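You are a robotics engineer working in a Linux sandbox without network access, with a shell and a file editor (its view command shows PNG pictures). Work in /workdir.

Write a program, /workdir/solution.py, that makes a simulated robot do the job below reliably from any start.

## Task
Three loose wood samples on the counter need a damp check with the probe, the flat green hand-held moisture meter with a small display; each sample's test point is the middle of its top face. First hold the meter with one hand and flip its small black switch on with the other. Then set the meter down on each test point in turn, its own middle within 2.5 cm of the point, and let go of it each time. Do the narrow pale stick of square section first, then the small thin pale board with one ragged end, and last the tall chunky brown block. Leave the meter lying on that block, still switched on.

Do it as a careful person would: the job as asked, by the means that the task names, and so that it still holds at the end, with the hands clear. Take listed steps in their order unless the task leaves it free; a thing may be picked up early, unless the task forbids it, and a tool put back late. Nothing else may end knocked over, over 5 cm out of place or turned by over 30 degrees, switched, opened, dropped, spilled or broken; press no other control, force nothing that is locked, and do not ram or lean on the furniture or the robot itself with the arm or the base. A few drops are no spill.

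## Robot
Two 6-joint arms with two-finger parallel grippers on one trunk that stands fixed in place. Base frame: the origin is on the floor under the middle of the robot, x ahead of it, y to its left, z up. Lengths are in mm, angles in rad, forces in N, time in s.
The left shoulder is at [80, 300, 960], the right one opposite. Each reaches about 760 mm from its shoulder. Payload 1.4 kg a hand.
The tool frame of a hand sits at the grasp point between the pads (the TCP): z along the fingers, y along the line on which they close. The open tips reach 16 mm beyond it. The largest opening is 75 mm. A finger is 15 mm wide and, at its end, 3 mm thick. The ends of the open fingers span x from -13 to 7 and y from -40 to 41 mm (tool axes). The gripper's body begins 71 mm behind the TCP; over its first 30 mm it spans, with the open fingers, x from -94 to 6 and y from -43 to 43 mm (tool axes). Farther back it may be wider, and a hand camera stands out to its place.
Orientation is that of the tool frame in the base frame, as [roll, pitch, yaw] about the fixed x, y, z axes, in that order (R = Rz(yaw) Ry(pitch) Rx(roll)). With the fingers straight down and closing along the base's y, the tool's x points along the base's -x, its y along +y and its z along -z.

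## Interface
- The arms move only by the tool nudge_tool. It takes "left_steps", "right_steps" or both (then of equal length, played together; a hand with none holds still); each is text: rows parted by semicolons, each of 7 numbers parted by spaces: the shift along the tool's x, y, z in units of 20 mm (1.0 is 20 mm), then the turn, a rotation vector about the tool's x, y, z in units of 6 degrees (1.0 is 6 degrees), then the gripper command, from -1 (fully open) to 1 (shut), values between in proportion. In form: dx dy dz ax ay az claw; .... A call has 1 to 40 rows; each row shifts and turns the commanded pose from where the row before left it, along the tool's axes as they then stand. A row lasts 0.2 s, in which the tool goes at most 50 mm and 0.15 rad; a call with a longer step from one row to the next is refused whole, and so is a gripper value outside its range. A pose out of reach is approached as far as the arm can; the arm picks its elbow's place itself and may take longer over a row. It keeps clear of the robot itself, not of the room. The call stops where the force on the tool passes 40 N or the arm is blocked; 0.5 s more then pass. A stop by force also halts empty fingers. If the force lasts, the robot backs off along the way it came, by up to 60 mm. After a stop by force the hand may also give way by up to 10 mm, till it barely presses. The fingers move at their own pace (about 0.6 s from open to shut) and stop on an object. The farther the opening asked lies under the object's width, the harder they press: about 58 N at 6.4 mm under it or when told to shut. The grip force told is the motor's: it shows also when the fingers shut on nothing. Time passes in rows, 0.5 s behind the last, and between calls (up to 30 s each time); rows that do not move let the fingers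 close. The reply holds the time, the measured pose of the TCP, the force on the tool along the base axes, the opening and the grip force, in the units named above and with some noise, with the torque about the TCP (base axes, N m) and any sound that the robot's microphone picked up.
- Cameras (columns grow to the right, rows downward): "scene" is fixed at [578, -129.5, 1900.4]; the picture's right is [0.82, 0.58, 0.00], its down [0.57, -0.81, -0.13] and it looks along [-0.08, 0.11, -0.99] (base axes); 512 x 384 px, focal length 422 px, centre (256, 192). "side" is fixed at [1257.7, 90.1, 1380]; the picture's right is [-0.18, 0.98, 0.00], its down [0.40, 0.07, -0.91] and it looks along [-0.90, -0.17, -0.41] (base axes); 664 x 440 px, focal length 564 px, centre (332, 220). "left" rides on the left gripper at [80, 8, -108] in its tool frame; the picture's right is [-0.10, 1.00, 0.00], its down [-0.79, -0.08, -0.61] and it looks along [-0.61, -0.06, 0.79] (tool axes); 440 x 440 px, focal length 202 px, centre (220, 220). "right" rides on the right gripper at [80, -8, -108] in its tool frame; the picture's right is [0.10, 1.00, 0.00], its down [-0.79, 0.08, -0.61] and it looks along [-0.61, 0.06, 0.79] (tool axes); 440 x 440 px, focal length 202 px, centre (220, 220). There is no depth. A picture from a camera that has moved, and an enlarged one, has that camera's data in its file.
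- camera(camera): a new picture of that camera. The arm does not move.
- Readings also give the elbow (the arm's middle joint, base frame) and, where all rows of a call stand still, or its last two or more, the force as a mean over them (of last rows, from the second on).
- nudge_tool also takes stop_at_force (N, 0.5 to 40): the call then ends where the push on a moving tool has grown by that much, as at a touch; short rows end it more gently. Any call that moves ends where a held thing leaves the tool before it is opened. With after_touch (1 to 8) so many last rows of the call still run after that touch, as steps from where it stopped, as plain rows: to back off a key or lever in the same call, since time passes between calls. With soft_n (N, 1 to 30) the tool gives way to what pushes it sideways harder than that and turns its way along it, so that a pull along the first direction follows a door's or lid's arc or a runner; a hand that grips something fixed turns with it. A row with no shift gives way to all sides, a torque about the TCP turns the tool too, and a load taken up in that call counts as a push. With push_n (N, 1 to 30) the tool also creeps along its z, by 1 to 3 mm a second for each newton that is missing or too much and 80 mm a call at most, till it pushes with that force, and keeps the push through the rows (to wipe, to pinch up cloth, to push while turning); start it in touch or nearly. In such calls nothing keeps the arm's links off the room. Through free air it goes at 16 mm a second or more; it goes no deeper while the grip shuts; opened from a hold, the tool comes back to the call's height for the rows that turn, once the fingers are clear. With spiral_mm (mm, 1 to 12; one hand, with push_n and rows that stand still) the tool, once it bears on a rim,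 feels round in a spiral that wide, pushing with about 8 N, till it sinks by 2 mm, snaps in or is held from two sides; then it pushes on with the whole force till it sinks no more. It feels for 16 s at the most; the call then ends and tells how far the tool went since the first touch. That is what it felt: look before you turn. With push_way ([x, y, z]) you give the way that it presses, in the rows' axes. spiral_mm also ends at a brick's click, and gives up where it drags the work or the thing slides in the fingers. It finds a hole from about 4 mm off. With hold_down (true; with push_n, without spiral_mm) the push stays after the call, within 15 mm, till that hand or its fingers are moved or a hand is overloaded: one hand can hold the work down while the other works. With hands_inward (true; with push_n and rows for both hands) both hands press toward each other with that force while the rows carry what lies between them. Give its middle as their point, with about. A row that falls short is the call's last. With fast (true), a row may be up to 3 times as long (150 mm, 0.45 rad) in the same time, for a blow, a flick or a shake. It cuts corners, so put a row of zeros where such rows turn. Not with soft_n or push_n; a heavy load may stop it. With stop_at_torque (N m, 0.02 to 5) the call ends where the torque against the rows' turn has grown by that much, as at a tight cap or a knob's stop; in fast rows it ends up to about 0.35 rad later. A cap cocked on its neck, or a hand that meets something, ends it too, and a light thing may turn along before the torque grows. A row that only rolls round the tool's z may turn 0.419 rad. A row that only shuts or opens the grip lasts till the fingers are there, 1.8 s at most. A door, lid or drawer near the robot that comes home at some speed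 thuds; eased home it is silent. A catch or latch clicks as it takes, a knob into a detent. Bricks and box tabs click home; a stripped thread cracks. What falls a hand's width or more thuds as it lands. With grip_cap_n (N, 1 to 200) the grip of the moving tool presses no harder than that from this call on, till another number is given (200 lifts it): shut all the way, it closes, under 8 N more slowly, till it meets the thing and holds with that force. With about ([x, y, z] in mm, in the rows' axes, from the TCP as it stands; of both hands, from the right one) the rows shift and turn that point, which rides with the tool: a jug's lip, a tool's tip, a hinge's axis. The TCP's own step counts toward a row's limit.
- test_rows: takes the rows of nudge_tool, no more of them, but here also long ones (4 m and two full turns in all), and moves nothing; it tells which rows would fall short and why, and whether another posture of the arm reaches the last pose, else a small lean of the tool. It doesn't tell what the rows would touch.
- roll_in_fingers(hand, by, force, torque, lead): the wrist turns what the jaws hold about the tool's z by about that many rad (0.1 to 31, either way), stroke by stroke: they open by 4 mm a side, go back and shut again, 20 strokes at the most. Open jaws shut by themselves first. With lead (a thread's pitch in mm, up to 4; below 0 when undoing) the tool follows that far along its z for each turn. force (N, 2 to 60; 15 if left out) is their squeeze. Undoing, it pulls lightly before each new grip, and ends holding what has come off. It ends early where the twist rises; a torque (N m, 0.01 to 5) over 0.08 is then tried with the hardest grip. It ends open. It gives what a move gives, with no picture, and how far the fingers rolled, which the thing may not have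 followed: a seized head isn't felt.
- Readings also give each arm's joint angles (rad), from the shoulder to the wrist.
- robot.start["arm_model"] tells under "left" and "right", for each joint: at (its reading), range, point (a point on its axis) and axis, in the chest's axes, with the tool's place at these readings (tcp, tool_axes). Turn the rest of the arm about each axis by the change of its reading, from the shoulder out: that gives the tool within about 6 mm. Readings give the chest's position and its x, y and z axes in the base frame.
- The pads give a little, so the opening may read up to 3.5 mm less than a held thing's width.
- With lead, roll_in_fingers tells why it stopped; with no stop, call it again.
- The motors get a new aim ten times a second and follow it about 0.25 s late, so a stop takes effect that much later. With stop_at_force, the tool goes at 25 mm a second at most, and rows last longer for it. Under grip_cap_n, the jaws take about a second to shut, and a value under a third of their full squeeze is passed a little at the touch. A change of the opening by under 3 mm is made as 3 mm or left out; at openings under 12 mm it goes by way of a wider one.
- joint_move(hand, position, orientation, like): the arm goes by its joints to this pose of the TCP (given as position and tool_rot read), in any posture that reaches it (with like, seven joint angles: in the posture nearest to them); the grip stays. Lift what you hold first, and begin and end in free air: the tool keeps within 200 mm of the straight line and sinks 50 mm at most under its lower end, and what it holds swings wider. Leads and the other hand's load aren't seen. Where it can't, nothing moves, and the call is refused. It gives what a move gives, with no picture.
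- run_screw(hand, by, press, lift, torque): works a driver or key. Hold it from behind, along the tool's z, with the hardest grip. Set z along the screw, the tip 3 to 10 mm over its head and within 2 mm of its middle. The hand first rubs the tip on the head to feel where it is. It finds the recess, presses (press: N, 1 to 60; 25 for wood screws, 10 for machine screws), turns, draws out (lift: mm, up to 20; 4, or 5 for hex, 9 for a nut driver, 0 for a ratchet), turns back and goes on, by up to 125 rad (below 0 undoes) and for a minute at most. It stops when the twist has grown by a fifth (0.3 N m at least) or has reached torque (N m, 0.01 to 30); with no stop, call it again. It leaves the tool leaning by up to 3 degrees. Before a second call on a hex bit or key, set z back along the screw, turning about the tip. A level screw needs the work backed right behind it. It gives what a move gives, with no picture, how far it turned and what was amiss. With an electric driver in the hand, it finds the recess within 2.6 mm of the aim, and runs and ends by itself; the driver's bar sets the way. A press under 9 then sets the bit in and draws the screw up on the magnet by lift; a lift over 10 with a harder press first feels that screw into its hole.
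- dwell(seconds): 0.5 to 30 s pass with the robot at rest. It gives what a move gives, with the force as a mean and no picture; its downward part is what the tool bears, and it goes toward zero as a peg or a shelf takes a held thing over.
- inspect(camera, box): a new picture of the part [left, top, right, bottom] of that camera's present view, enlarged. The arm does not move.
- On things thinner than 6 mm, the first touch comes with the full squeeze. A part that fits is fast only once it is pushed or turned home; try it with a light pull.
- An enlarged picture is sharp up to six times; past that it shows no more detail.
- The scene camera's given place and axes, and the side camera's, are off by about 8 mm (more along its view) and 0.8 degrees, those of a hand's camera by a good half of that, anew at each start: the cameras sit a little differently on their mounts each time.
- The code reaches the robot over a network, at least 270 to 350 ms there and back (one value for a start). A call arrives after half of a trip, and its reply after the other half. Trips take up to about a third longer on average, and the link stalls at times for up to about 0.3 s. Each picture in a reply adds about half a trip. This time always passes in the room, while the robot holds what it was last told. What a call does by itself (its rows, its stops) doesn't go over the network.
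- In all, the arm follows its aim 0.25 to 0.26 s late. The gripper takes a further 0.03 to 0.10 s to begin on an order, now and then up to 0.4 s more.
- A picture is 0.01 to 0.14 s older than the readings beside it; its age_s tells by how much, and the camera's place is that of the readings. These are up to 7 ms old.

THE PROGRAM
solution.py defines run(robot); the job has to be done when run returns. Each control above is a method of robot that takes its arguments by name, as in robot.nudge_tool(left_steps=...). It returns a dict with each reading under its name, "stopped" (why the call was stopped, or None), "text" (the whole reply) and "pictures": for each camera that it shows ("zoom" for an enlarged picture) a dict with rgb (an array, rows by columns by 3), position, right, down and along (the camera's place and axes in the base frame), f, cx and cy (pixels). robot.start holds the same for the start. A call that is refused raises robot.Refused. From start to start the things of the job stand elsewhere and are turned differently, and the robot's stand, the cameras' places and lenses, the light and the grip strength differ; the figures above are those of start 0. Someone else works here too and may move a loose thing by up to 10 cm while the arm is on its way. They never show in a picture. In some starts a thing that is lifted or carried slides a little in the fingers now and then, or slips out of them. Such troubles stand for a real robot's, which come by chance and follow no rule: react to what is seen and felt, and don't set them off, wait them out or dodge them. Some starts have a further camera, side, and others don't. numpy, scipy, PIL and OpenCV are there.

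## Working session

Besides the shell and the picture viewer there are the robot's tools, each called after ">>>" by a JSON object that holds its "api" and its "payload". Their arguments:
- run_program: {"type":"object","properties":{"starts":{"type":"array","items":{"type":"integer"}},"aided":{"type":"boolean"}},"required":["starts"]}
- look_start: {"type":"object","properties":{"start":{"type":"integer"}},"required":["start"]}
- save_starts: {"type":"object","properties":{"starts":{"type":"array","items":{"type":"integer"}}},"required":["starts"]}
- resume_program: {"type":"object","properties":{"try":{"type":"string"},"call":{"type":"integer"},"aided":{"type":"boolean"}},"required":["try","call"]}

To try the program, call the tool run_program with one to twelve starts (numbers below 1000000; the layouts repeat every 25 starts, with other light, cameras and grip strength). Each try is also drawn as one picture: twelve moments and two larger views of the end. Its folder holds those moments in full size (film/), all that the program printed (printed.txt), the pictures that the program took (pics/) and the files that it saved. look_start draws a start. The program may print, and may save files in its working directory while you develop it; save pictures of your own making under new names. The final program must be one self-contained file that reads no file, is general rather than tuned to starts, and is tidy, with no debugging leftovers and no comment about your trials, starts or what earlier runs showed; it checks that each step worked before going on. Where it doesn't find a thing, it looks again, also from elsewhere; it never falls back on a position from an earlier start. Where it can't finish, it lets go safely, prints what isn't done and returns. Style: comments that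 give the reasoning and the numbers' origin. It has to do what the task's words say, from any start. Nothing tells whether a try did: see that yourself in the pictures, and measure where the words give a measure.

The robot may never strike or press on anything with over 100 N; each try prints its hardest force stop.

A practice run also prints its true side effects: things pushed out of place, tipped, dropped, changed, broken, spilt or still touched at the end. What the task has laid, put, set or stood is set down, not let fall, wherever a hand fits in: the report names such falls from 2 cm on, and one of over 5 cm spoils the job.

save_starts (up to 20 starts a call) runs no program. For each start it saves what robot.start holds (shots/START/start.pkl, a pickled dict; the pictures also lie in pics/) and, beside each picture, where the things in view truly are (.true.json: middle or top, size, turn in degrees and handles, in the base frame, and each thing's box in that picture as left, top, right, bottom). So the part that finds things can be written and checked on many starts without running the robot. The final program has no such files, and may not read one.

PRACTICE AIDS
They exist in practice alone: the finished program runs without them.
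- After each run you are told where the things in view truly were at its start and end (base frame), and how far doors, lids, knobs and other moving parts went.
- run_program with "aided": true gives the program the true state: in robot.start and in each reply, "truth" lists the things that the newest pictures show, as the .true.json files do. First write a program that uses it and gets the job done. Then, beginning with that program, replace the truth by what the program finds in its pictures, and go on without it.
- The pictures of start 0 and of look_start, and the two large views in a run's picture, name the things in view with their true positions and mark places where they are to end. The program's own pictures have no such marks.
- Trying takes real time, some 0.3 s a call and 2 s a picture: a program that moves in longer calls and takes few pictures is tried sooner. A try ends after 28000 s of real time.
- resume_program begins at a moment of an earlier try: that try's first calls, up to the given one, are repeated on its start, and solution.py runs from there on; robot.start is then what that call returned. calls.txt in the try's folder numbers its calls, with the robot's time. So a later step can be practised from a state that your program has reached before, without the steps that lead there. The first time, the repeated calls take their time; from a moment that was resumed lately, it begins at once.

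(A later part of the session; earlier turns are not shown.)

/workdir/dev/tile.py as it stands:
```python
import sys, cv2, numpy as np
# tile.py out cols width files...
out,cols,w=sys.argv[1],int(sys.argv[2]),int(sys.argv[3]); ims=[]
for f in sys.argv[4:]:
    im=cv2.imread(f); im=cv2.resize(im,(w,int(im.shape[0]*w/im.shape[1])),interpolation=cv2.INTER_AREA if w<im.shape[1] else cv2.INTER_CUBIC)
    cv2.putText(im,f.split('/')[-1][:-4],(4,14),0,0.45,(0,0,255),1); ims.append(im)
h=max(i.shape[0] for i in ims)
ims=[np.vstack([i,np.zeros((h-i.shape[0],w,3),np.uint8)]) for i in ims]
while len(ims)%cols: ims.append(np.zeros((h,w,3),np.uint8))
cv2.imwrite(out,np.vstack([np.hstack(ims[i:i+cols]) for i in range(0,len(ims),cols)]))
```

View /workdir/dev/t.png

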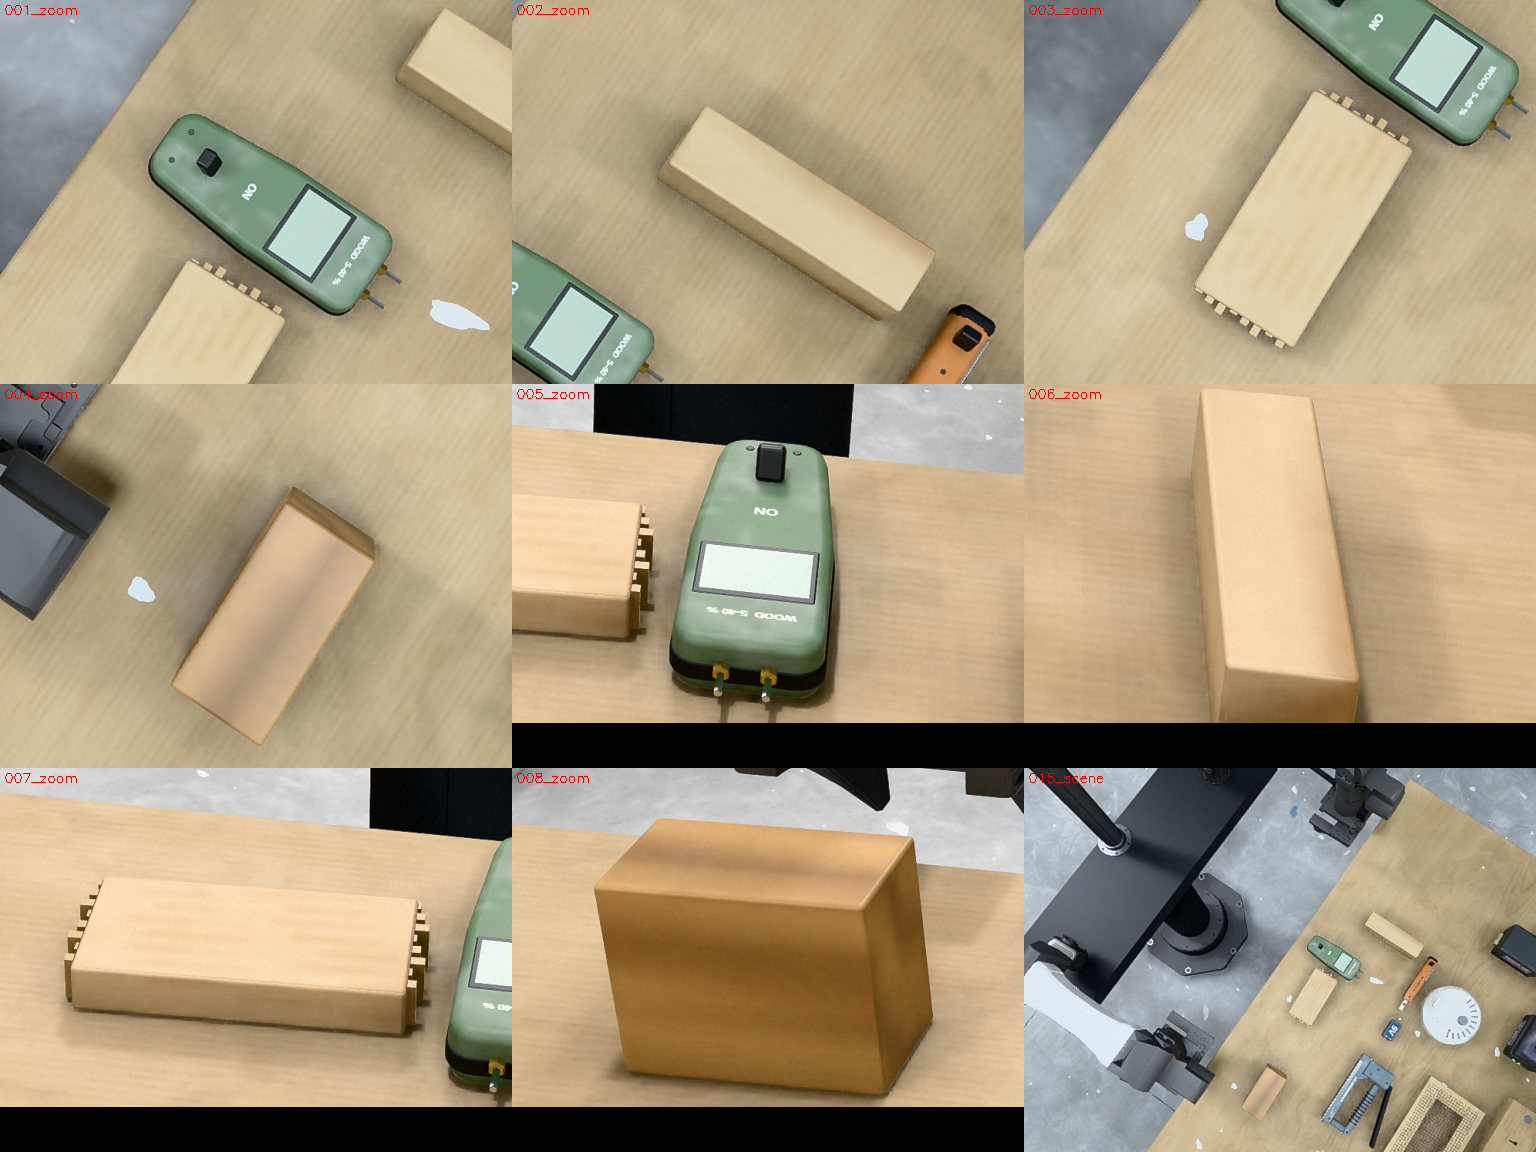

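```bash
cd /workdir; cat > dev/base.py <<'E'
import pickle, numpy as np
from scipy.spatial.transform import Rotation as Rot
def rod(a,th):
    K=np.array([[0,-a[2],a[1]],[a[2],0,-a[0]],[-a[1],a[0],0]])
    return np.eye(3)+np.sin(th)*K+(1-np.cos(th))*K@K
def Rt(yaw,tilt,roll=0):
    yaw,tilt,roll=np.radians([yaw,tilt,roll])
    c,s=np.cos(tilt),np.sin(tilt)
    return rod([0,0,1],yaw)@np.array([[-c,0,-s],[0,1,0],[s,0,-c]]).T@rod([0,0,1],roll)
class B:
    def __init__(s,robot):
        s.r=robot; s.last=robot.start; s.grip={'left':-1,'right':-1}; s.log=[]
        s.cmd={h:s.pose(h) for h in s.grip}
    def pose(s,h):
        return np.array(s.last[h+'_position'],float),Rot.from_euler('xyz',s.last[h+'_tool_rot']).as_matrix()
    def truth(s,r=None):
        return {t['name']:t for t in (r or s.last)['truth']}
    def rows(s,h,p,R,n):
        p0,R0=s.cmd[h]; w=Rot.from_matrix(R0.T@R).as_rotvec()/n; out=[]
        for i in range(n):
            d=(R0@Rot.from_rotvec(w*i).as_matrix()).T@(p-p0)/n
            out.append(' '.join('%.4f'%v for v in (*d/20,*np.degrees(w)/6,s.grip[h])))
        return ';'.join(out)
    def go(s,step=25,**kw):
        tg={h:kw.pop(h) for h in ('left','right') if h in kw}
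        n=1
        for h,(p,R) in tg.items():
            n=max(n,int(np.ceil(np.linalg.norm(p-s.cmd[h][0])/step)),int(np.ceil(Rot.from_matrix(s.cmd[h][1].T@R).magnitude()/0.1)))
        n=min(n,40)
        s.last=s.r.nudge_tool(**{h+'_steps':s.rows(h,np.array(p,float),R,n) for h,(p,R) in tg.items()},**kw)
        for h,(p,R) in tg.items():
            s.cmd[h]=(np.array(p,float),R); pm,Rm=s.pose(h)
            print(h,'t',s.last['time_s'],'cmd',np.round(p,1),'err',np.round(pm-p,1),np.round(np.degrees(Rot.from_matrix(Rm@R.T).as_rotvec()),1),'F',s.last[h+'_ft_force'],'q',s.last[h+'_joint angles'],'w',s.last[h+'_gripper_width'],s.last['stopped'],[v for k,v in s.last.items() if 'reach' in k])
    def settle(s,h,p,R,n=2):
        for i in range(n):
            pm,Rm=s.pose(h); pc,Rc=s.cmd[h]
            s.go(**{h:(pc+p-pm,R@Rm.T@Rc)})
            print('    left over',np.round(s.pose(h)[0]-p,1))
    def look(s,cam,P=None,size=None,tag=''):
        if P is None:
            r=s.r.camera(camera=cam); pic=r['pictures'][cam]
        else:
            pic=s.r.start['pictures'][cam]
            if cam in s.grip:
                p,R=s.pose(cam); p0=np.array(s.r.start[cam+'_position']); R0=Rot.from_euler('xyz',s.r.start[cam+'_tool_rot']).as_matrix()
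                M=R@R0.T; pic=dict(pic,position=p+M@(pic['position']-p0),right=M@pic['right'],down=M@pic['down'],along=M@pic['along'])
            d=np.array(P)-pic['position']; z=d@pic['along']
            u=pic['cx']+pic['f']*(d@pic['right'])/z; v=pic['cy']+pic['f']*(d@pic['down'])/z
            H,W=pic['rgb'].shape[:2]; hh=min(pic['f']*size/z/2,H/2); hw=hh*W/H
            u=np.clip(u,hw,W-hw); v=np.clip(v,hh,H-hh)
            r=s.r.inspect(camera=cam,box=[int(u-hw),int(v-hh),int(u+hw),int(v+hh)]); pic=r['pictures']['zoom']
        s.log.append(dict(tag=tag,cam=cam,pic=pic,truth=r.get('truth'),pose={h:s.pose(h) for h in s.grip},q={h:s.last[h+'_joint angles'] for h in s.grip}))
        return r
    def save(s): pickle.dump(s.log,open('log.pkl','wb'))
E
cat > dev/e1.py <<'E'
def run(robot):
    b=B(robot); T=b.truth()
    b.go(**{h:(b.cmd[h][0]+[0,0,100],b.cmd[h][1]) for h in b.grip})
    b.go(left=(np.array([330,300,1120.]),Rt(0,60)),right=(np.array([330,-300,1120.]),Rt(0,60)))
    b.look('scene')
    for R in (Rt(-60,60),Rt(-60,60,80),Rt(0,90)):
        p=np.array([520,150,1120.])
        b.go(left=(p,R)); 
        b.look('side',p-70*R[:,2],330); b.look('scene',p-70*R[:,2],330)
    b.grip['left']=1
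    for R in (Rt(-60,60),Rt(-60,60,80)):
        b.go(left=(p,R)); b.go(left=(p,R))
        b.look('side',p-20*R[:,2],120); b.look('scene',p-20*R[:,2],120)
    b.look('left')
    b.grip['left']=-1
    m=np.array(T['moisture meter']['centre'])
    for t,o,z in ((20,-100,120),(30,-45,110),(45,-45,100),(45,-45,60),(45,-45,35)):
        p=m+[o,0,z]; R=Rt(0,t)
        b.go(left=(p,R)); b.settle('left',p,R,2)
        b.look('left'); b.look('left',m,170)
    b.look('side',p-70*R[:,2],330); b.look('scene',p,330)
    b.save()
E
cat dev/base.py dev/e1.py > solution.py
```

```text
(no output)
```

>>> {"api": "run_program", "payload": {"starts": [0], "aided": true}}

```text
start 0: the program ran to its end; ended at 78 s after 48 calls; force stops 0; side effects: none; picture: runs/004_start0/film.png
truly, at the start (base frame, mm): moisture meter middle [593.0, 59.0, 912.0], turned -90.0 degrees; meter switch middle [548.0, 59.0, 929.0], turned to -0.0 degrees (shut 0.0, open 50.0); pale offcut middle [672.0, 178.0, 919.0], turned -179.0 degrees; rough trim block middle [600.0, -45.0, 909.0], turned -87.0 degrees; oak block middle [628.0, -276.0, 940.0], turned 92.0 degrees; left bar drawer middle [723.0, 280.0, 760.0], slid to 0.0 (shut 0.0, open 360.0); middle bar drawer middle [723.0, -224.0, 760.0], slid to 0.0 (shut 0.0, open 360.0); pen switch middle [780.0, 173.0, 924.0], turned to -0.0 degrees (shut 0.0, open 50.0); voltage pen middle [781.0, 118.0, 910.0], turned -90.0 degrees; staple gun middle [807.0, -173.0, 912.0], turned -90.0 degrees
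truly, at the end (base frame, mm): moisture meter middle [665.0, 102.0, 912.0], turned -88.0 degrees; meter switch middle [621.0, 100.0, 929.0], turned to -0.0 degrees (shut 0.0, open 50.0); pale offcut middle [672.0, 178.0, 919.0], turned -179.0 degrees; rough trim block middle [600.0, -45.0, 909.0], turned -87.0 degrees; oak block middle [628.0, -276.0, 940.0], turned 92.0 degrees; nine volt battery middle [790.0, -7.0, 908.0], turned -90.0 degrees; staple gun middle [807.0, -173.0, 912.0], turned -90.0 degrees; middle bar drawer middle [723.0, -224.0, 760.0], slid to 0.0 (shut 0.0, open 360.0); voltage pen middle [781.0, 118.0, 910.0], turned -90.0 degrees; pen switch middle [780.0, 173.0, 924.0], turned to -0.0 degrees (shut 0.0, open 50.0); staple lever middle [871.0, -178.0, 912.0], turned to -0.0 degrees (shut 0.0, open 18.0); battery flap middle [845.0, 100.0, 935.0], turned to -0.0 degrees (shut 0.0, open 110.0)
truly, parts that move: meter switch turns from 0 (shut) to 50 (open) degrees: -0 at the start, -0 to -0 on the way, -0 at the end; left bar drawer slides from 0 (shut) to 360 (open) mm: 0 at the start, 0 to 0 on the way, 0 at the end; middle bar drawer slides from 0 (shut) to 360 (open) mm: 0 at the start, 0 to 0 on the way, 0 at the end; pen switch turns from 0 (shut) to 50 (open) degrees: -0 at the start, -0 to -0 on the way, -0 at the end; battery flap turns from 0 (shut) to 110 (open) degrees: -0 at the start, -0 to -0 on the way, -0 at the end; detector test button slides from 0 (shut) to 3 (open) mm: -0 at the start, -0 to -0 on the way, -0 at the end; staple lever turns from 0 (shut) to 18 (open) degrees: -0 at the start, -0 to -0 on the way, -0 at the end; pack release button turns from 0 (shut) to 18 (open) degrees: -0 at the start, -0 to -0 on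 the way, -0 at the end
4.9 None ["row 6 (row 6: the arm can't take that pose from this posture; short by 5.0 mm and 0.087 rad)"]
    left over [ 5.2 -3.7 27.4]
left t 44.9 cmd [544.7  69.8 955.2] err [  9.9 -14.9 103.3] [ 23.1 -42.9 -78.2] F [-4.7, 1.6, -1.3] q [0.517, 0.895, 0.0, 0.309, 1.244, 1.778, 0.08] w 74.9 None ["row 1 (row 1: the arm can't take that pose from this posture; short by 6.0 mm and 0.087 rad)"]
    left over [ 6.6 -4.1 36.5]
left t 49.5 cmd [ 548.   59. 1012.] err [-38.5  -0.2  73. ] [ 22.7 -41.  -77.6] F [4.4, -2.5, 2.4] q [0.375, 0.124, 0.0, 1.758, 0.12, 0.995, -1.0] w 74.9 None []
left t 53.6 cmd [586.5  59.2 939. ] err [-27.5 -44.6  97.1] [ 23.3 -41.1 -79.7] F [5.9, -3.1, 0.1] q [0.606, 0.948, 0.0, 0.339, 1.155, 1.979, 0.415] w 74.9 None []
    left over [ 11.  -44.4  24.1]
left t 54.7 cmd [575.5 103.6 914.9] err [-14.7 -90.  129.1] [ 24.8 -43.8 -80.6] F [4.4, -2.5, 2.8] q [0.606, 0.923, 0.0, 0.365, 1.124, 1.979, 0.415] w 74.9 None ["row 1 (row 1: the arm can't take that pose from this posture; short by 15.0 mm and 0.017 rad)"]
    left over [ 12.8 -45.4  32. ]
left t 59.9 cmd [548.  59. 972.] err [-56.6 -16.   78.2] [ 25.  -43.3 -80.2] F [2.6, -1.4, 0.3] q [0.428, 0.101, 0.0, 1.939, -0.058, 1.019, -1.038] w 74.9 None []
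left t 64.2 cmd [604.6  75.  893.8] err [-52.7 -91.8 117.7] [ 25.4 -43.5 -83.1] F [4.0, -2.8, 2.2] q [0.663, 0.997, 0.0, 0.347, 1.115, 2.011, 0.452] w 74.9 None ["row 17 (row 17: the arm can't take that pose from this posture; short by 3.0 mm and 0.035 rad)"]
    left over [  3.9 -75.8  39.5]
left t 65.2 cmd [600.7 150.8 854.3] err [ -47.7 -168.5  159.7] [ 27.3 -45.1 -85. ] F [4.6, -2.9, 1.3] q [0.663, 0.993, 0.0, 0.347, 1.108, 2.009, 0.45] w 74.9 None ["row 1 (row 1: the arm can't take that pose from this posture; short by 20.0 mm and 0.017 rad)"]
    left over [  5.  -76.7  42. ]
left t 70.4 cmd [548.  59. 947.] err [-117.3  -17.8   59. ] [ 27.5 -45.6 -84.3] F [3.9, -3.7, -0.5] q [0.499, -0.037, 0.0, 2.274, -0.257, 1.044, -1.096] w 74.9 None []
left t 74.9 cmd [665.3  76.8 888. ] err [-192.6 -157.2  117.6] [ 27.3 -46.  -84.9] F [-4.9, 6.2, -2.9] q [0.86, 0.871, 0.0, 0.592, 1.091, 2.131, 0.677] w 74.9 None []
    left over [ -75.3 -139.4   58.6]
left t 75.9 cmd [740.6 216.2 829.4] err [-262.8 -299.6  166.5] [ 27.7 -43.9 -86.2] F [2.2, -2.2, 0.0] q [0.857, 1.028, 0.0, 0.318, 1.239, 2.131, 0.675] w 74.9 None ["row 1 (row 1: the arm can't take that pose from this posture; short by 14.0 mm and 0.0 rad)"]
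    left over [ -70.2 -142.4   48.9]
```

```bash
cd /workdir; cut -c1-330 runs/004_start0/printed.txt | head -24; ls runs/004_start0/pics | grep png | tr '\n' ' '; python3 dev/tile.py dev/t.png 4 400 $(ls runs/004_start0/pics/*.png | sed -n 5,16p)
```

```text
left t 1.5 cmd [395.7 299.3 989.7] err [-0.2  0.2 -4.2] [ 0.1  0.5 -0. ] F [-6.0, -1.0, -4.0] q [0.005, 0.44, 0.0, 1.267, 1.449, 1.576, -0.005] w 74.9 None []
right t 1.5 cmd [ 398.2 -300.1  985.6] err [-1.1  0.3 -5. ] [-0.   0.8  0.1] F [-1.0, -0.2, -1.9] q [0.003, 0.436, 0.0, 1.29, 1.422, 1.576, -0.005] w 74.9 None []
left t 4.5 cmd [ 330.  300. 1120.] err [-1.8 -1.   1. ] [ 0.2  0.3 -0.2] F [-0.4, 1.4, 1.1] q [0.01, -0.665, 0.0, 2.012, 0.752, 1.581, 0.002] w 74.9 None []
right t 4.5 cmd [ 330. -300. 1120.] err [-1.   0.6  0.4] [-0.1  0.3  0.4] F [1.6, -1.3, 4.7] q [0.0, -0.663, 0.0, 2.016, 0.747, 1.567, -0.005] w 74.9 None []
left t 8.1 cmd [ 520.  150. 1120.] err [-0.4  2.5  0.5] [0.1 0.2 0.7] F [-8.2, 0.5, -7.0] q [0.106, 0.344, 0.0, 1.126, 0.871, 0.806, -0.588] w 74.9 None []
left t 12.7 cmd [ 520.  150. 1120.] err [ 1.3  0.5 -3.9] [0.1 1.  0.3] F [5.8, 1.1, 3.5] q [0.141, 0.134, 0.0, 1.529, 0.67, 0.826, -1.957] w 74.9 None []
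left t 18.6 cmd [ 520.  150. 1120.] err [-0.6  3.1 -1.6] [ 0.5 -0.1 -0.2] F [-1.9, 1.8, 0.0] q [0.464, -0.042, 0.0, 2.1, -0.49, 2.032, -0.009] w 74.9 None []
left t 22.8 cmd [ 520.  150. 1120.] err [-1.4 -0.3 -0.3] [ 0.3 -0.2  0.2] F [-10.4, -2.1, -7.6] q [0.115, 0.34, 0.0, 1.131, 0.867, 0.81, -0.595] w 0.0 None []
left t 23.8 cmd [ 520.  150. 1120.] err [-0.9 -0.5  0.2] [ 0.3 -0.2  0.3] F [-4.7, -0.6, -2.8] q [0.115, 0.344, 0.0, 1.124, 0.871, 0.81, -0.595] w 0.0 None []
left t 28.5 cmd [ 520.  150. 1120.] err [ 2.8  0.  -4.3] [0.4 1.4 0.4] F [4.7, -0.1, 2.5] q [0.145, 0.145, 0.0, 1.51, 0.688, 0.831, -1.958] w 0.0 None []
left t 29.5 cmd [ 520.  150. 1120.] err [ 2.8  0.  -4.4] [0.4 1.4 0.4] F [4.6, 0.5, 2.8] q [0.145, 0.145, 0.0, 1.51, 0.688, 0.831, -1.958] w 0.0 None []
left t 36.3 cmd [ 493.   59. 1032.] err [ 0.8 14.2  7.3] [  4.8  -7.2 -14.7] F [2.5, -0.8, 0.7] q [0.534, 0.895, 0.0, 0.281, 1.538, 1.782, 0.213] w 74.9 None ['row 22 (row 22: joint 4 at its end (1 is at the shoulder); short by 6.0 mm and 0.105 rad)']
left t 37.3 cmd [ 492.2   44.8 1024.7] err [ 3.4 27.  21.4] [  8.6 -15.8 -27.9] F [-3.3, 1.8, -0.8] q [0.532, 0.874, 0.0, 0.297, 1.517, 1.78, 0.237] w 74.9 None ['row 1 (row 1: joint 4 at its end (1 is at the shoulder); short by 4.0 mm and 0.07 rad)']
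    left over [ 2.6 12.8 14.1]
left t 38.5 cmd [ 489.6   32.  1010.6] err [ 4.1 40.  25.8] [ 12.  -22.2 -40.6] F [2.4, -1.9, -0.3] q [0.532, 0.901, 0.0, 0.283, 1.539, 1.78, 0.258] w 74.9 None ['row 1 (row 1: joint 4 at its end (1 is at the shoulder); short by 4.0 mm and 0.07 rad)']
    left over [ 0.7 13.   4.4]
left t 41.8 cmd [ 548.   59. 1022.] err [-1.9 -7.1 39.4] [ 12.2 -20.9 -40.1] F [1.8, -1.9, 0.0] q [0.532, 0.527, 0.0, 1.03, 0.75, 1.689, -0.321] w 74.9 None []
left t 43.8 cmd [549.9  66.1 982.6] err [  3.3 -10.8  66.8] [ 17.4 -31.3 -59.7] F [0.2, -0.8, 0.3] q [0.517, 0.922, 0.0, 0.284, 1.271, 1.777, 0.068] w 74.9 None ["row 6 (row 6: the arm can't take that pose from this posture; short by 5.0 mm and 0.087 rad)"]
    left over [ 5.2 -3.7 27.4]
left t 44.9 cmd [544.7  69.8 955.2] err [  9.9 -14.9 103.3] [ 23.1 -42.9 -78.2] F [-4.7, 1.6, -1.3] q [0.517, 0.895, 0.0, 0.309, 1.244, 1.778, 0.08] w 74.9 None ["row 1 (row 1: the arm can't take that pose from this posture; short by 6.0 mm and 0.087 rad)"]
    left over [ 6.6 -4.1 36.5]
left t 49.5 cmd [ 548.   59. 1012.] err [-38.5  -0.2  73. ] [ 22.7 -41.  -77.6] F [4.4, -2.5, 2.4] q [0.375, 0.124, 0.0, 1.758, 0.12, 0.995, -1.0] w 74.9 None []
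left t 53.6 cmd [586.5  59.2 939. ] err [-27.5 -44.6  97.1] [ 23.3 -41.1 -79.7] F [5.9, -3.1, 0.1] q [0.606, 0.948, 0.0, 0.339, 1.155, 1.979, 0.415] w 74.9 None []
    left over [ 11.  -44.4  24.1]
000_left.png 000_right.png 000_scene.png 000_side.png 003_scene.png 005_zoom.png 006_zoom.png 009_zoom.png 010_zoom.png 013_zoom.png 014_zoom.png 018_zoom.png 019_zoom.png 023_zoom.png 024_zoom.png 025_left.png 030_left.png 031_zoom.png 036_left.png 037_zoom.png 043_left.png 044_zoom.png 050_left.png 051_zoom.png 057_left.png 058_zoom.png 059_zoom.png 060_zoom.png 
```

View /workdir/dev/t.png

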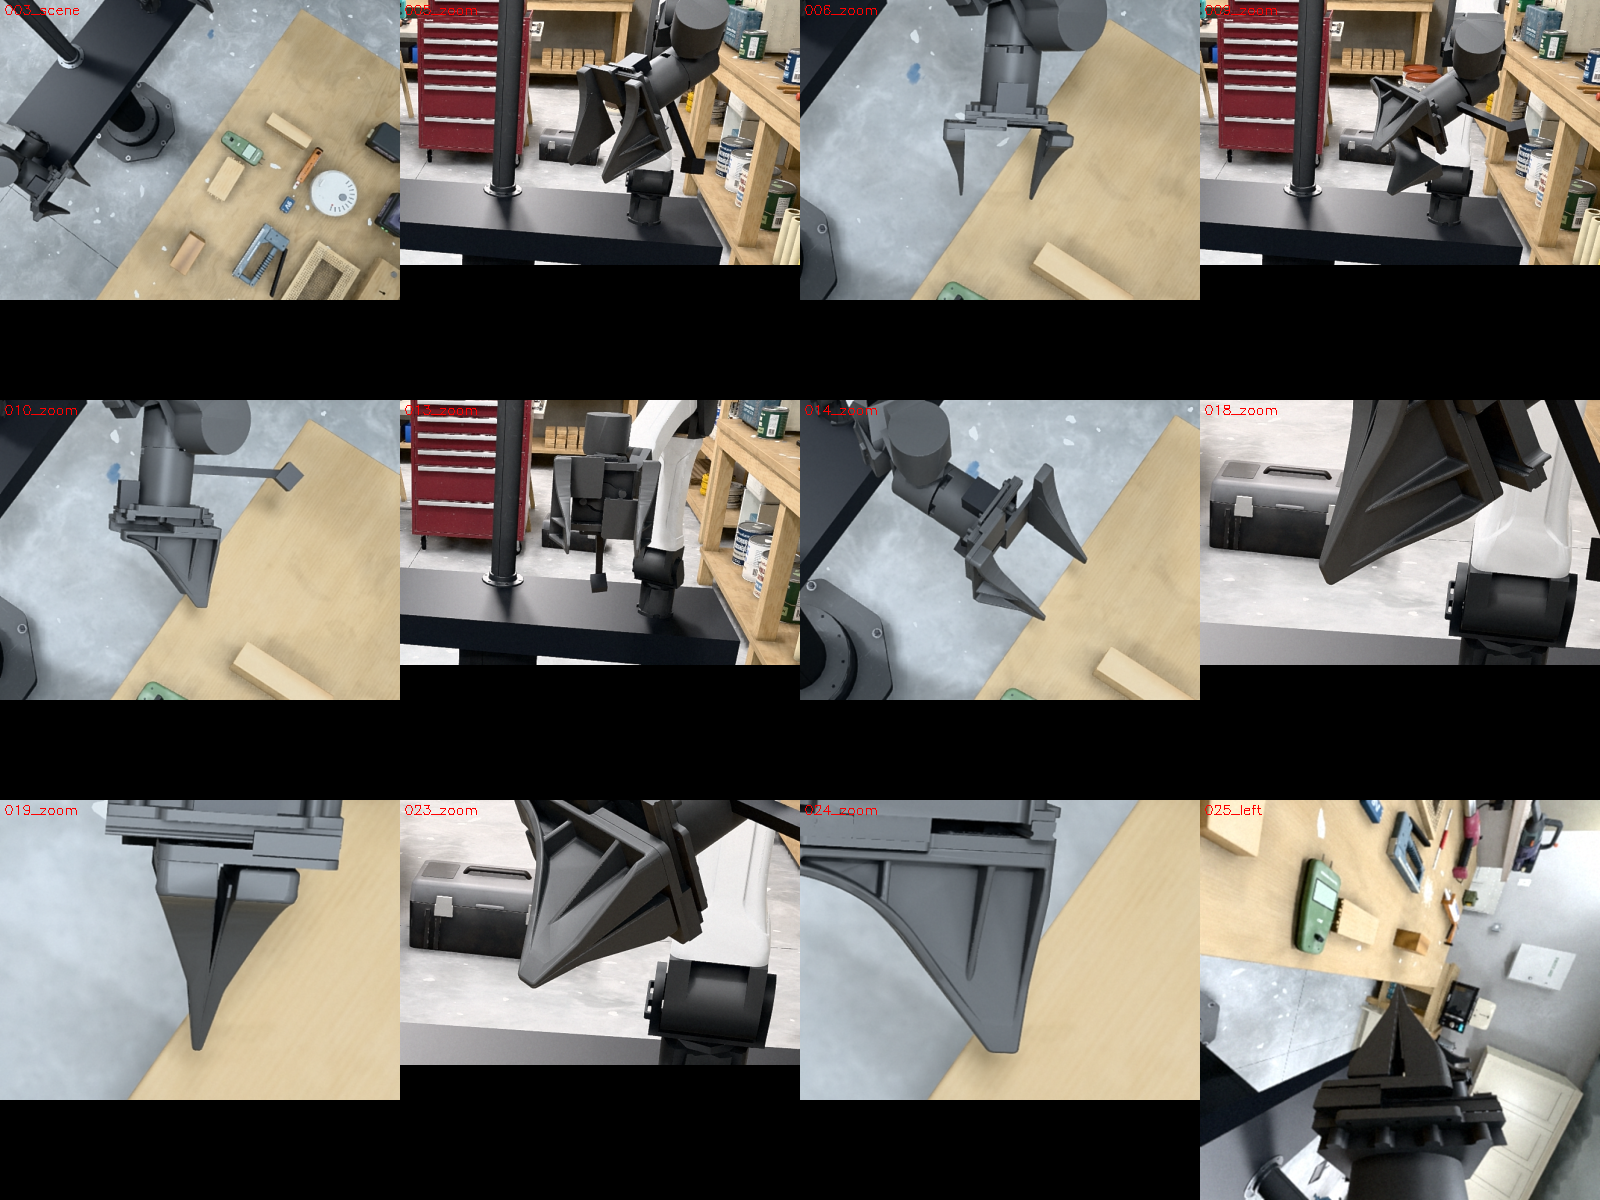

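```bash
cd /workdir; python3 -c "
import pickle,numpy as np
L=pickle.load(open('runs/004_start0/log.pkl','rb'))
for e in L:
    T={t['name']:t for t in e['truth']}
    print(e['cam'],np.round(e['pose']['left'][0]),T.get('moisture meter'),round(e['pic']['f']))
"; python3 dev/tile.py dev/t.png 4 400 $(ls runs/004_start0/pics/*.png | sed -n 17,28p)
```

```text
scene [ 328.  299. 1121.] {'name': 'moisture meter', 'centre': [593.0, 59.0, 912.0], 'size': [54.0, 145.0, 24.0], 'yaw': -90.0, 'tilt': 0, 'foot_top_z': [900.0, 924.0]} 422
side [ 520.  152. 1120.] {'name': 'moisture meter', 'centre': [593.0, 59.0, 912.0], 'size': [54.0, 145.0, 24.0], 'yaw': -90.0, 'tilt': 0, 'foot_top_z': [900.0, 924.0]} 1014
scene [ 520.  152. 1120.] {'name': 'moisture meter', 'centre': [593.0, 59.0, 912.0], 'size': [54.0, 145.0, 24.0], 'yaw': -90.0, 'tilt': 0, 'foot_top_z': [900.0, 924.0]} 909
side [ 521.  150. 1116.] {'name': 'moisture meter', 'centre': [593.0, 59.0, 912.0], 'size': [54.0, 145.0, 24.0], 'yaw': -90.0, 'tilt': 0, 'foot_top_z': [900.0, 924.0]} 1014
scene [ 521.  150. 1116.] {'name': 'moisture meter', 'centre': [593.0, 59.0, 912.0], 'size': [54.0, 145.0, 24.0], 'yaw': -90.0, 'tilt': 0, 'foot_top_z': [900.0, 924.0]} 909
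side [ 519.  153. 1118.] {'name': 'moisture meter', 'centre': [593.0, 59.0, 912.0], 'size': [54.0, 145.0, 24.0], 'yaw': -90.0, 'tilt': 0, 'foot_top_z': [900.0, 924.0]} 1094
scene [ 519.  153. 1118.] {'name': 'moisture meter', 'centre': [593.0, 59.0, 912.0], 'size': [54.0, 145.0, 24.0], 'yaw': -90.0, 'tilt': 0, 'foot_top_z': [900.0, 924.0]} 944
side [ 519.  150. 1120.] {'name': 'moisture meter', 'centre': [593.0, 59.0, 912.0], 'size': [54.0, 145.0, 24.0], 'yaw': -90.0, 'tilt': 0, 'foot_top_z': [900.0, 924.0]} 2773
scene [ 519.  150. 1120.] {'name': 'moisture meter', 'centre': [593.0, 59.0, 912.0], 'size': [54.0, 145.0, 24.0], 'yaw': -90.0, 'tilt': 0, 'foot_top_z': [900.0, 924.0]} 2574
side [ 523.  150. 1116.] {'name': 'moisture meter', 'centre': [593.0, 59.0, 912.0], 'size': [54.0, 145.0, 24.0], 'yaw': -90.0, 'tilt': 0, 'foot_top_z': [900.0, 924.0]} 2773
scene [ 523.  150. 1116.] {'name': 'moisture meter', 'centre': [593.0, 59.0, 912.0], 'size': [54.0, 145.0, 24.0], 'yaw': -90.0, 'tilt': 0, 'foot_top_z': [900.0, 924.0]} 2574
left [ 523.  150. 1116.] {'name': 'moisture meter', 'centre': [593.0, 59.0, 912.0], 'size': [54.0, 145.0, 24.0], 'yaw': -90.0, 'tilt': 0, 'foot_top_z': [900.0, 924.0]} 202
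left [ 494.   72. 1036.] {'name': 'moisture meter', 'centre': [593.0, 59.0, 912.0], 'size': [54.0, 145.0, 24.0], 'yaw': -90.0, 'tilt': 0, 'foot_top_z': [900.0, 924.0]} 202
left [ 494.   72. 1036.] {'name': 'moisture meter', 'centre': [593.0, 59.0, 912.0], 'size': [54.0, 145.0, 24.0], 'yaw': -90.0, 'tilt': 0, 'foot_top_z': [900.0, 924.0]} 718
left [ 555.   55. 1058.] {'name': 'moisture meter', 'centre': [593.0, 59.0, 912.0], 'size': [54.0, 145.0, 24.0], 'yaw': -90.0, 'tilt': 0, 'foot_top_z': [900.0, 924.0]} 202
left [ 555.   55. 1058.] {'name': 'moisture meter', 'centre': [593.0, 59.0, 912.0], 'size': [54.0, 145.0, 24.0], 'yaw': -90.0, 'tilt': 0, 'foot_top_z': [900.0, 924.0]} 515
left [ 561.   14. 1044.] {'name': 'moisture meter', 'centre': [593.0, 59.0, 912.0], 'size': [54.0, 145.0, 24.0], 'yaw': -90.0, 'tilt': 0, 'foot_top_z': [900.0, 924.0]} 202
left [ 561.   14. 1044.] {'name': 'moisture meter', 'centre': [593.0, 59.0, 912.0], 'size': [54.0, 145.0, 24.0], 'yaw': -90.0, 'tilt': 0, 'foot_top_z': [900.0, 924.0]} 454
left [ 553.  -18. 1014.] {'name': 'moisture meter', 'centre': [593.0, 59.0, 912.0], 'size': [54.0, 145.0, 24.0], 'yaw': -90.0, 'tilt': 0, 'foot_top_z': [900.0, 924.0]} 202
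left [ 553.  -18. 1014.] {'name': 'moisture meter', 'centre': [593.0, 59.0, 912.0], 'size': [54.0, 145.0, 24.0], 'yaw': -90.0, 'tilt': 0, 'foot_top_z': [900.0, 924.0]} 462
left [478. -83. 996.] {'name': 'moisture meter', 'centre': [665.0, 102.0, 912.0], 'size': [54.0, 145.0, 24.0], 'yaw': -88.0, 'tilt': 0, 'foot_top_z': [900.0, 924.0]} 202
left [478. -83. 996.] {'name': 'moisture meter', 'centre': [665.0, 102.0, 912.0], 'size': [54.0, 145.0, 24.0], 'yaw': -88.0, 'tilt': 0, 'foot_top_z': [900.0, 924.0]} 650
side [478. -83. 996.] {'name': 'moisture meter', 'centre': [665.0, 102.0, 912.0], 'size': [54.0, 145.0, 24.0], 'yaw': -88.0, 'tilt': 0, 'foot_top_z': [900.0, 924.0]} 1122
scene [478. -83. 996.] {'name': 'moisture meter', 'centre': [665.0, 102.0, 912.0], 'size': [54.0, 145.0, 24.0], 'yaw': -88.0, 'tilt': 0, 'foot_top_z': [900.0, 924.0]} 1119
```

View /workdir/dev/t.png

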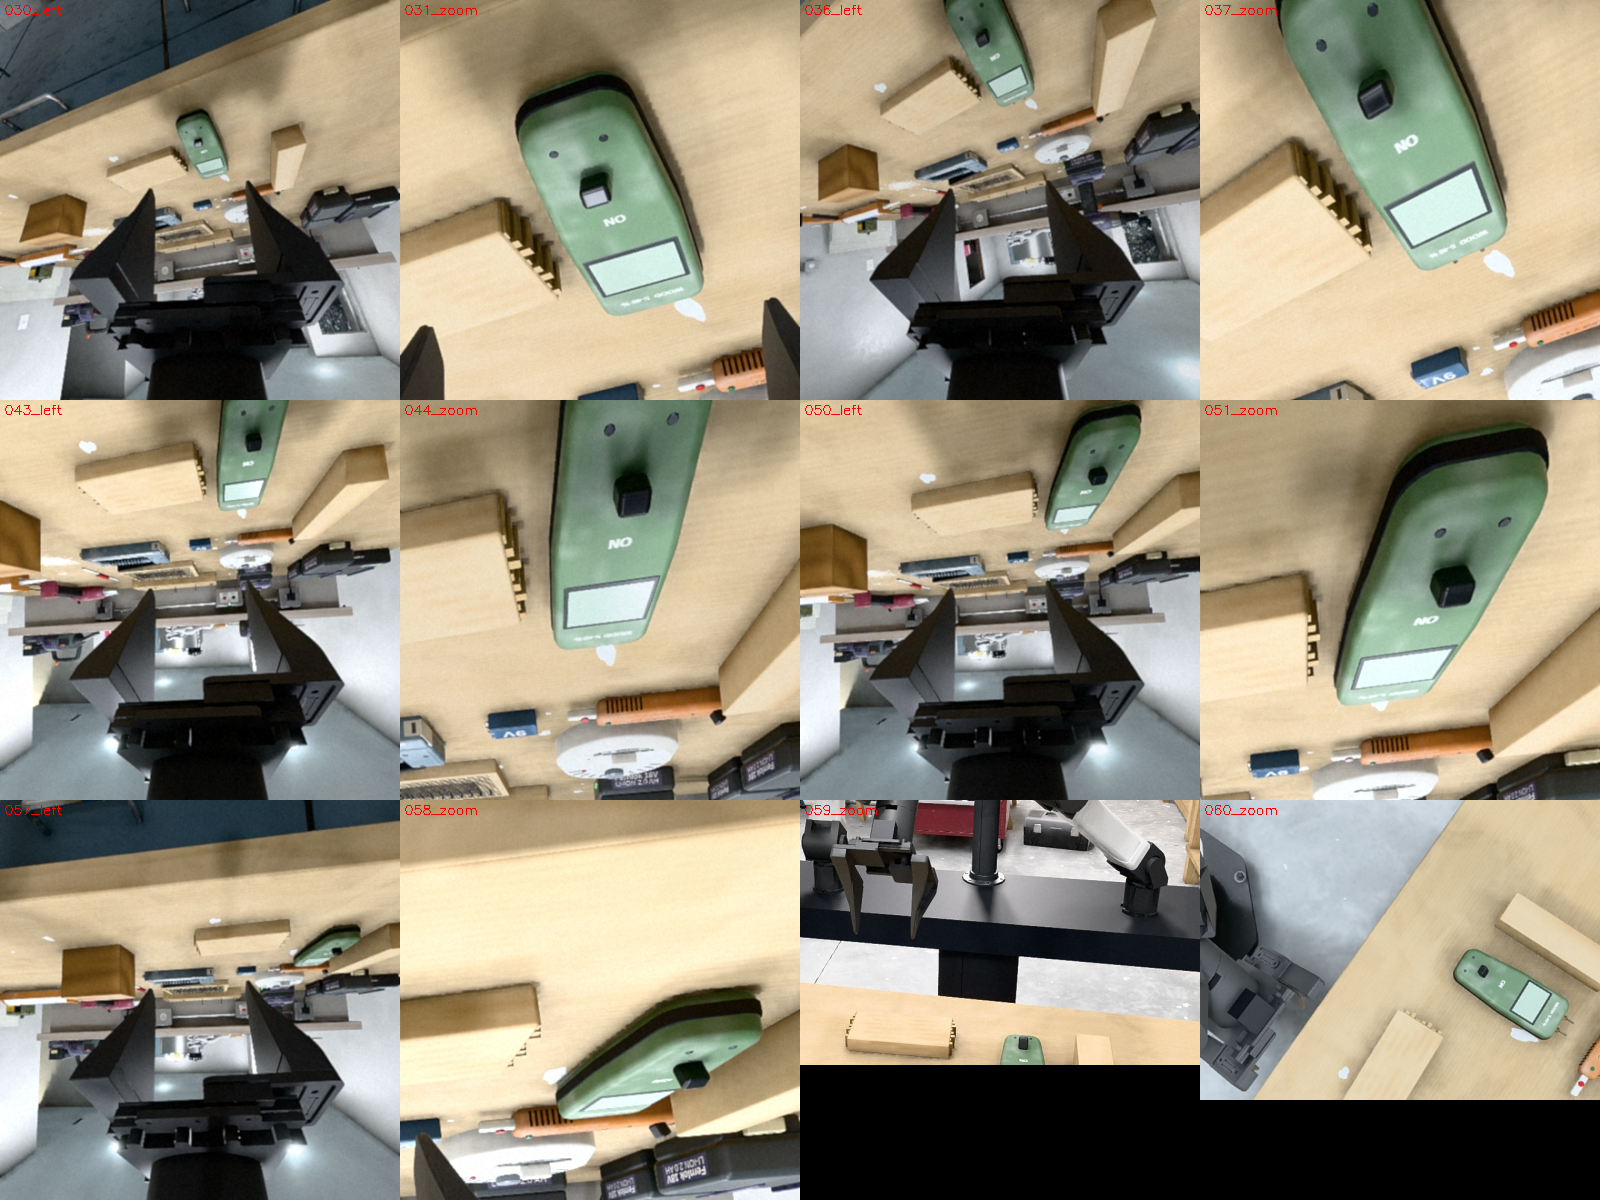

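```bash
cd /workdir; cat > dev/rect.py <<'E'
import pickle,numpy as np,cv2
def proj(pic,P):
    d=np.asarray(P,float)-pic['position']; z=d@pic['along']
    return np.stack([pic['cx']+pic['f']*(d@pic['right'])/z,pic['cy']+pic['f']*(d@pic['down'])/z],-1)
def rect(pic,o,ex,ey,xr,yr,k=8):
    X,Y=np.meshgrid(np.arange(xr[0],xr[1],1/k),np.arange(yr[0],yr[1],1/k))
    uv=proj(pic,np.array(o)+X[...,None]*np.array(ex)+Y[...,None]*np.array(ey)).astype(np.float32)-0.5
    im=cv2.remap(pic['rgb'][:,:,::-1].copy(),uv[...,0],uv[...,1],cv2.INTER_CUBIC)
    for x in range(int(np.ceil(xr[0]/10))*10,int(xr[1]),10):
        cv2.line(im,(int((x-xr[0])*k),0),(int((x-xr[0])*k),12),(0,0,255));cv2.putText(im,str(x),(int((x-xr[0])*k)-10,26),0,0.4,(0,0,255))
        for y in range(int(np.ceil(yr[0]/10))*10,int(yr[1]),10): cv2.circle(im,(int((x-xr[0])*k),int((y-yr[0])*k)),1,(0,0,255),-1)
    for y in range(int(np.ceil(yr[0]/10))*10,int(yr[1]),10): cv2.putText(im,str(y),(2,int((y-yr[0])*k)+4),0,0.4,(0,0,255))
    return im
if __name__=='__main__':
    L=pickle.load(open('runs/003_start0/log.pkl','rb'))
    p=L[0]['pictures']['zoom']
    a=rect(p,[593,59,924],[1,0,0],[0,1,0],(-100,90),(-50,40))
    p=L[4]['pictures']['zoom']
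    b=rect(p,[593,59,924],[1,0,0],[0,1,0],(-100,90),(-50,40))
    cv2.imwrite('dev/t.png',np.vstack([a,b]))
E
python3 dev/rect.py; python3 dev/tile.py dev/t2.png 2 800 runs/004_start0/pics/{051,058}_zoom.png
```

```text
(no output)
```

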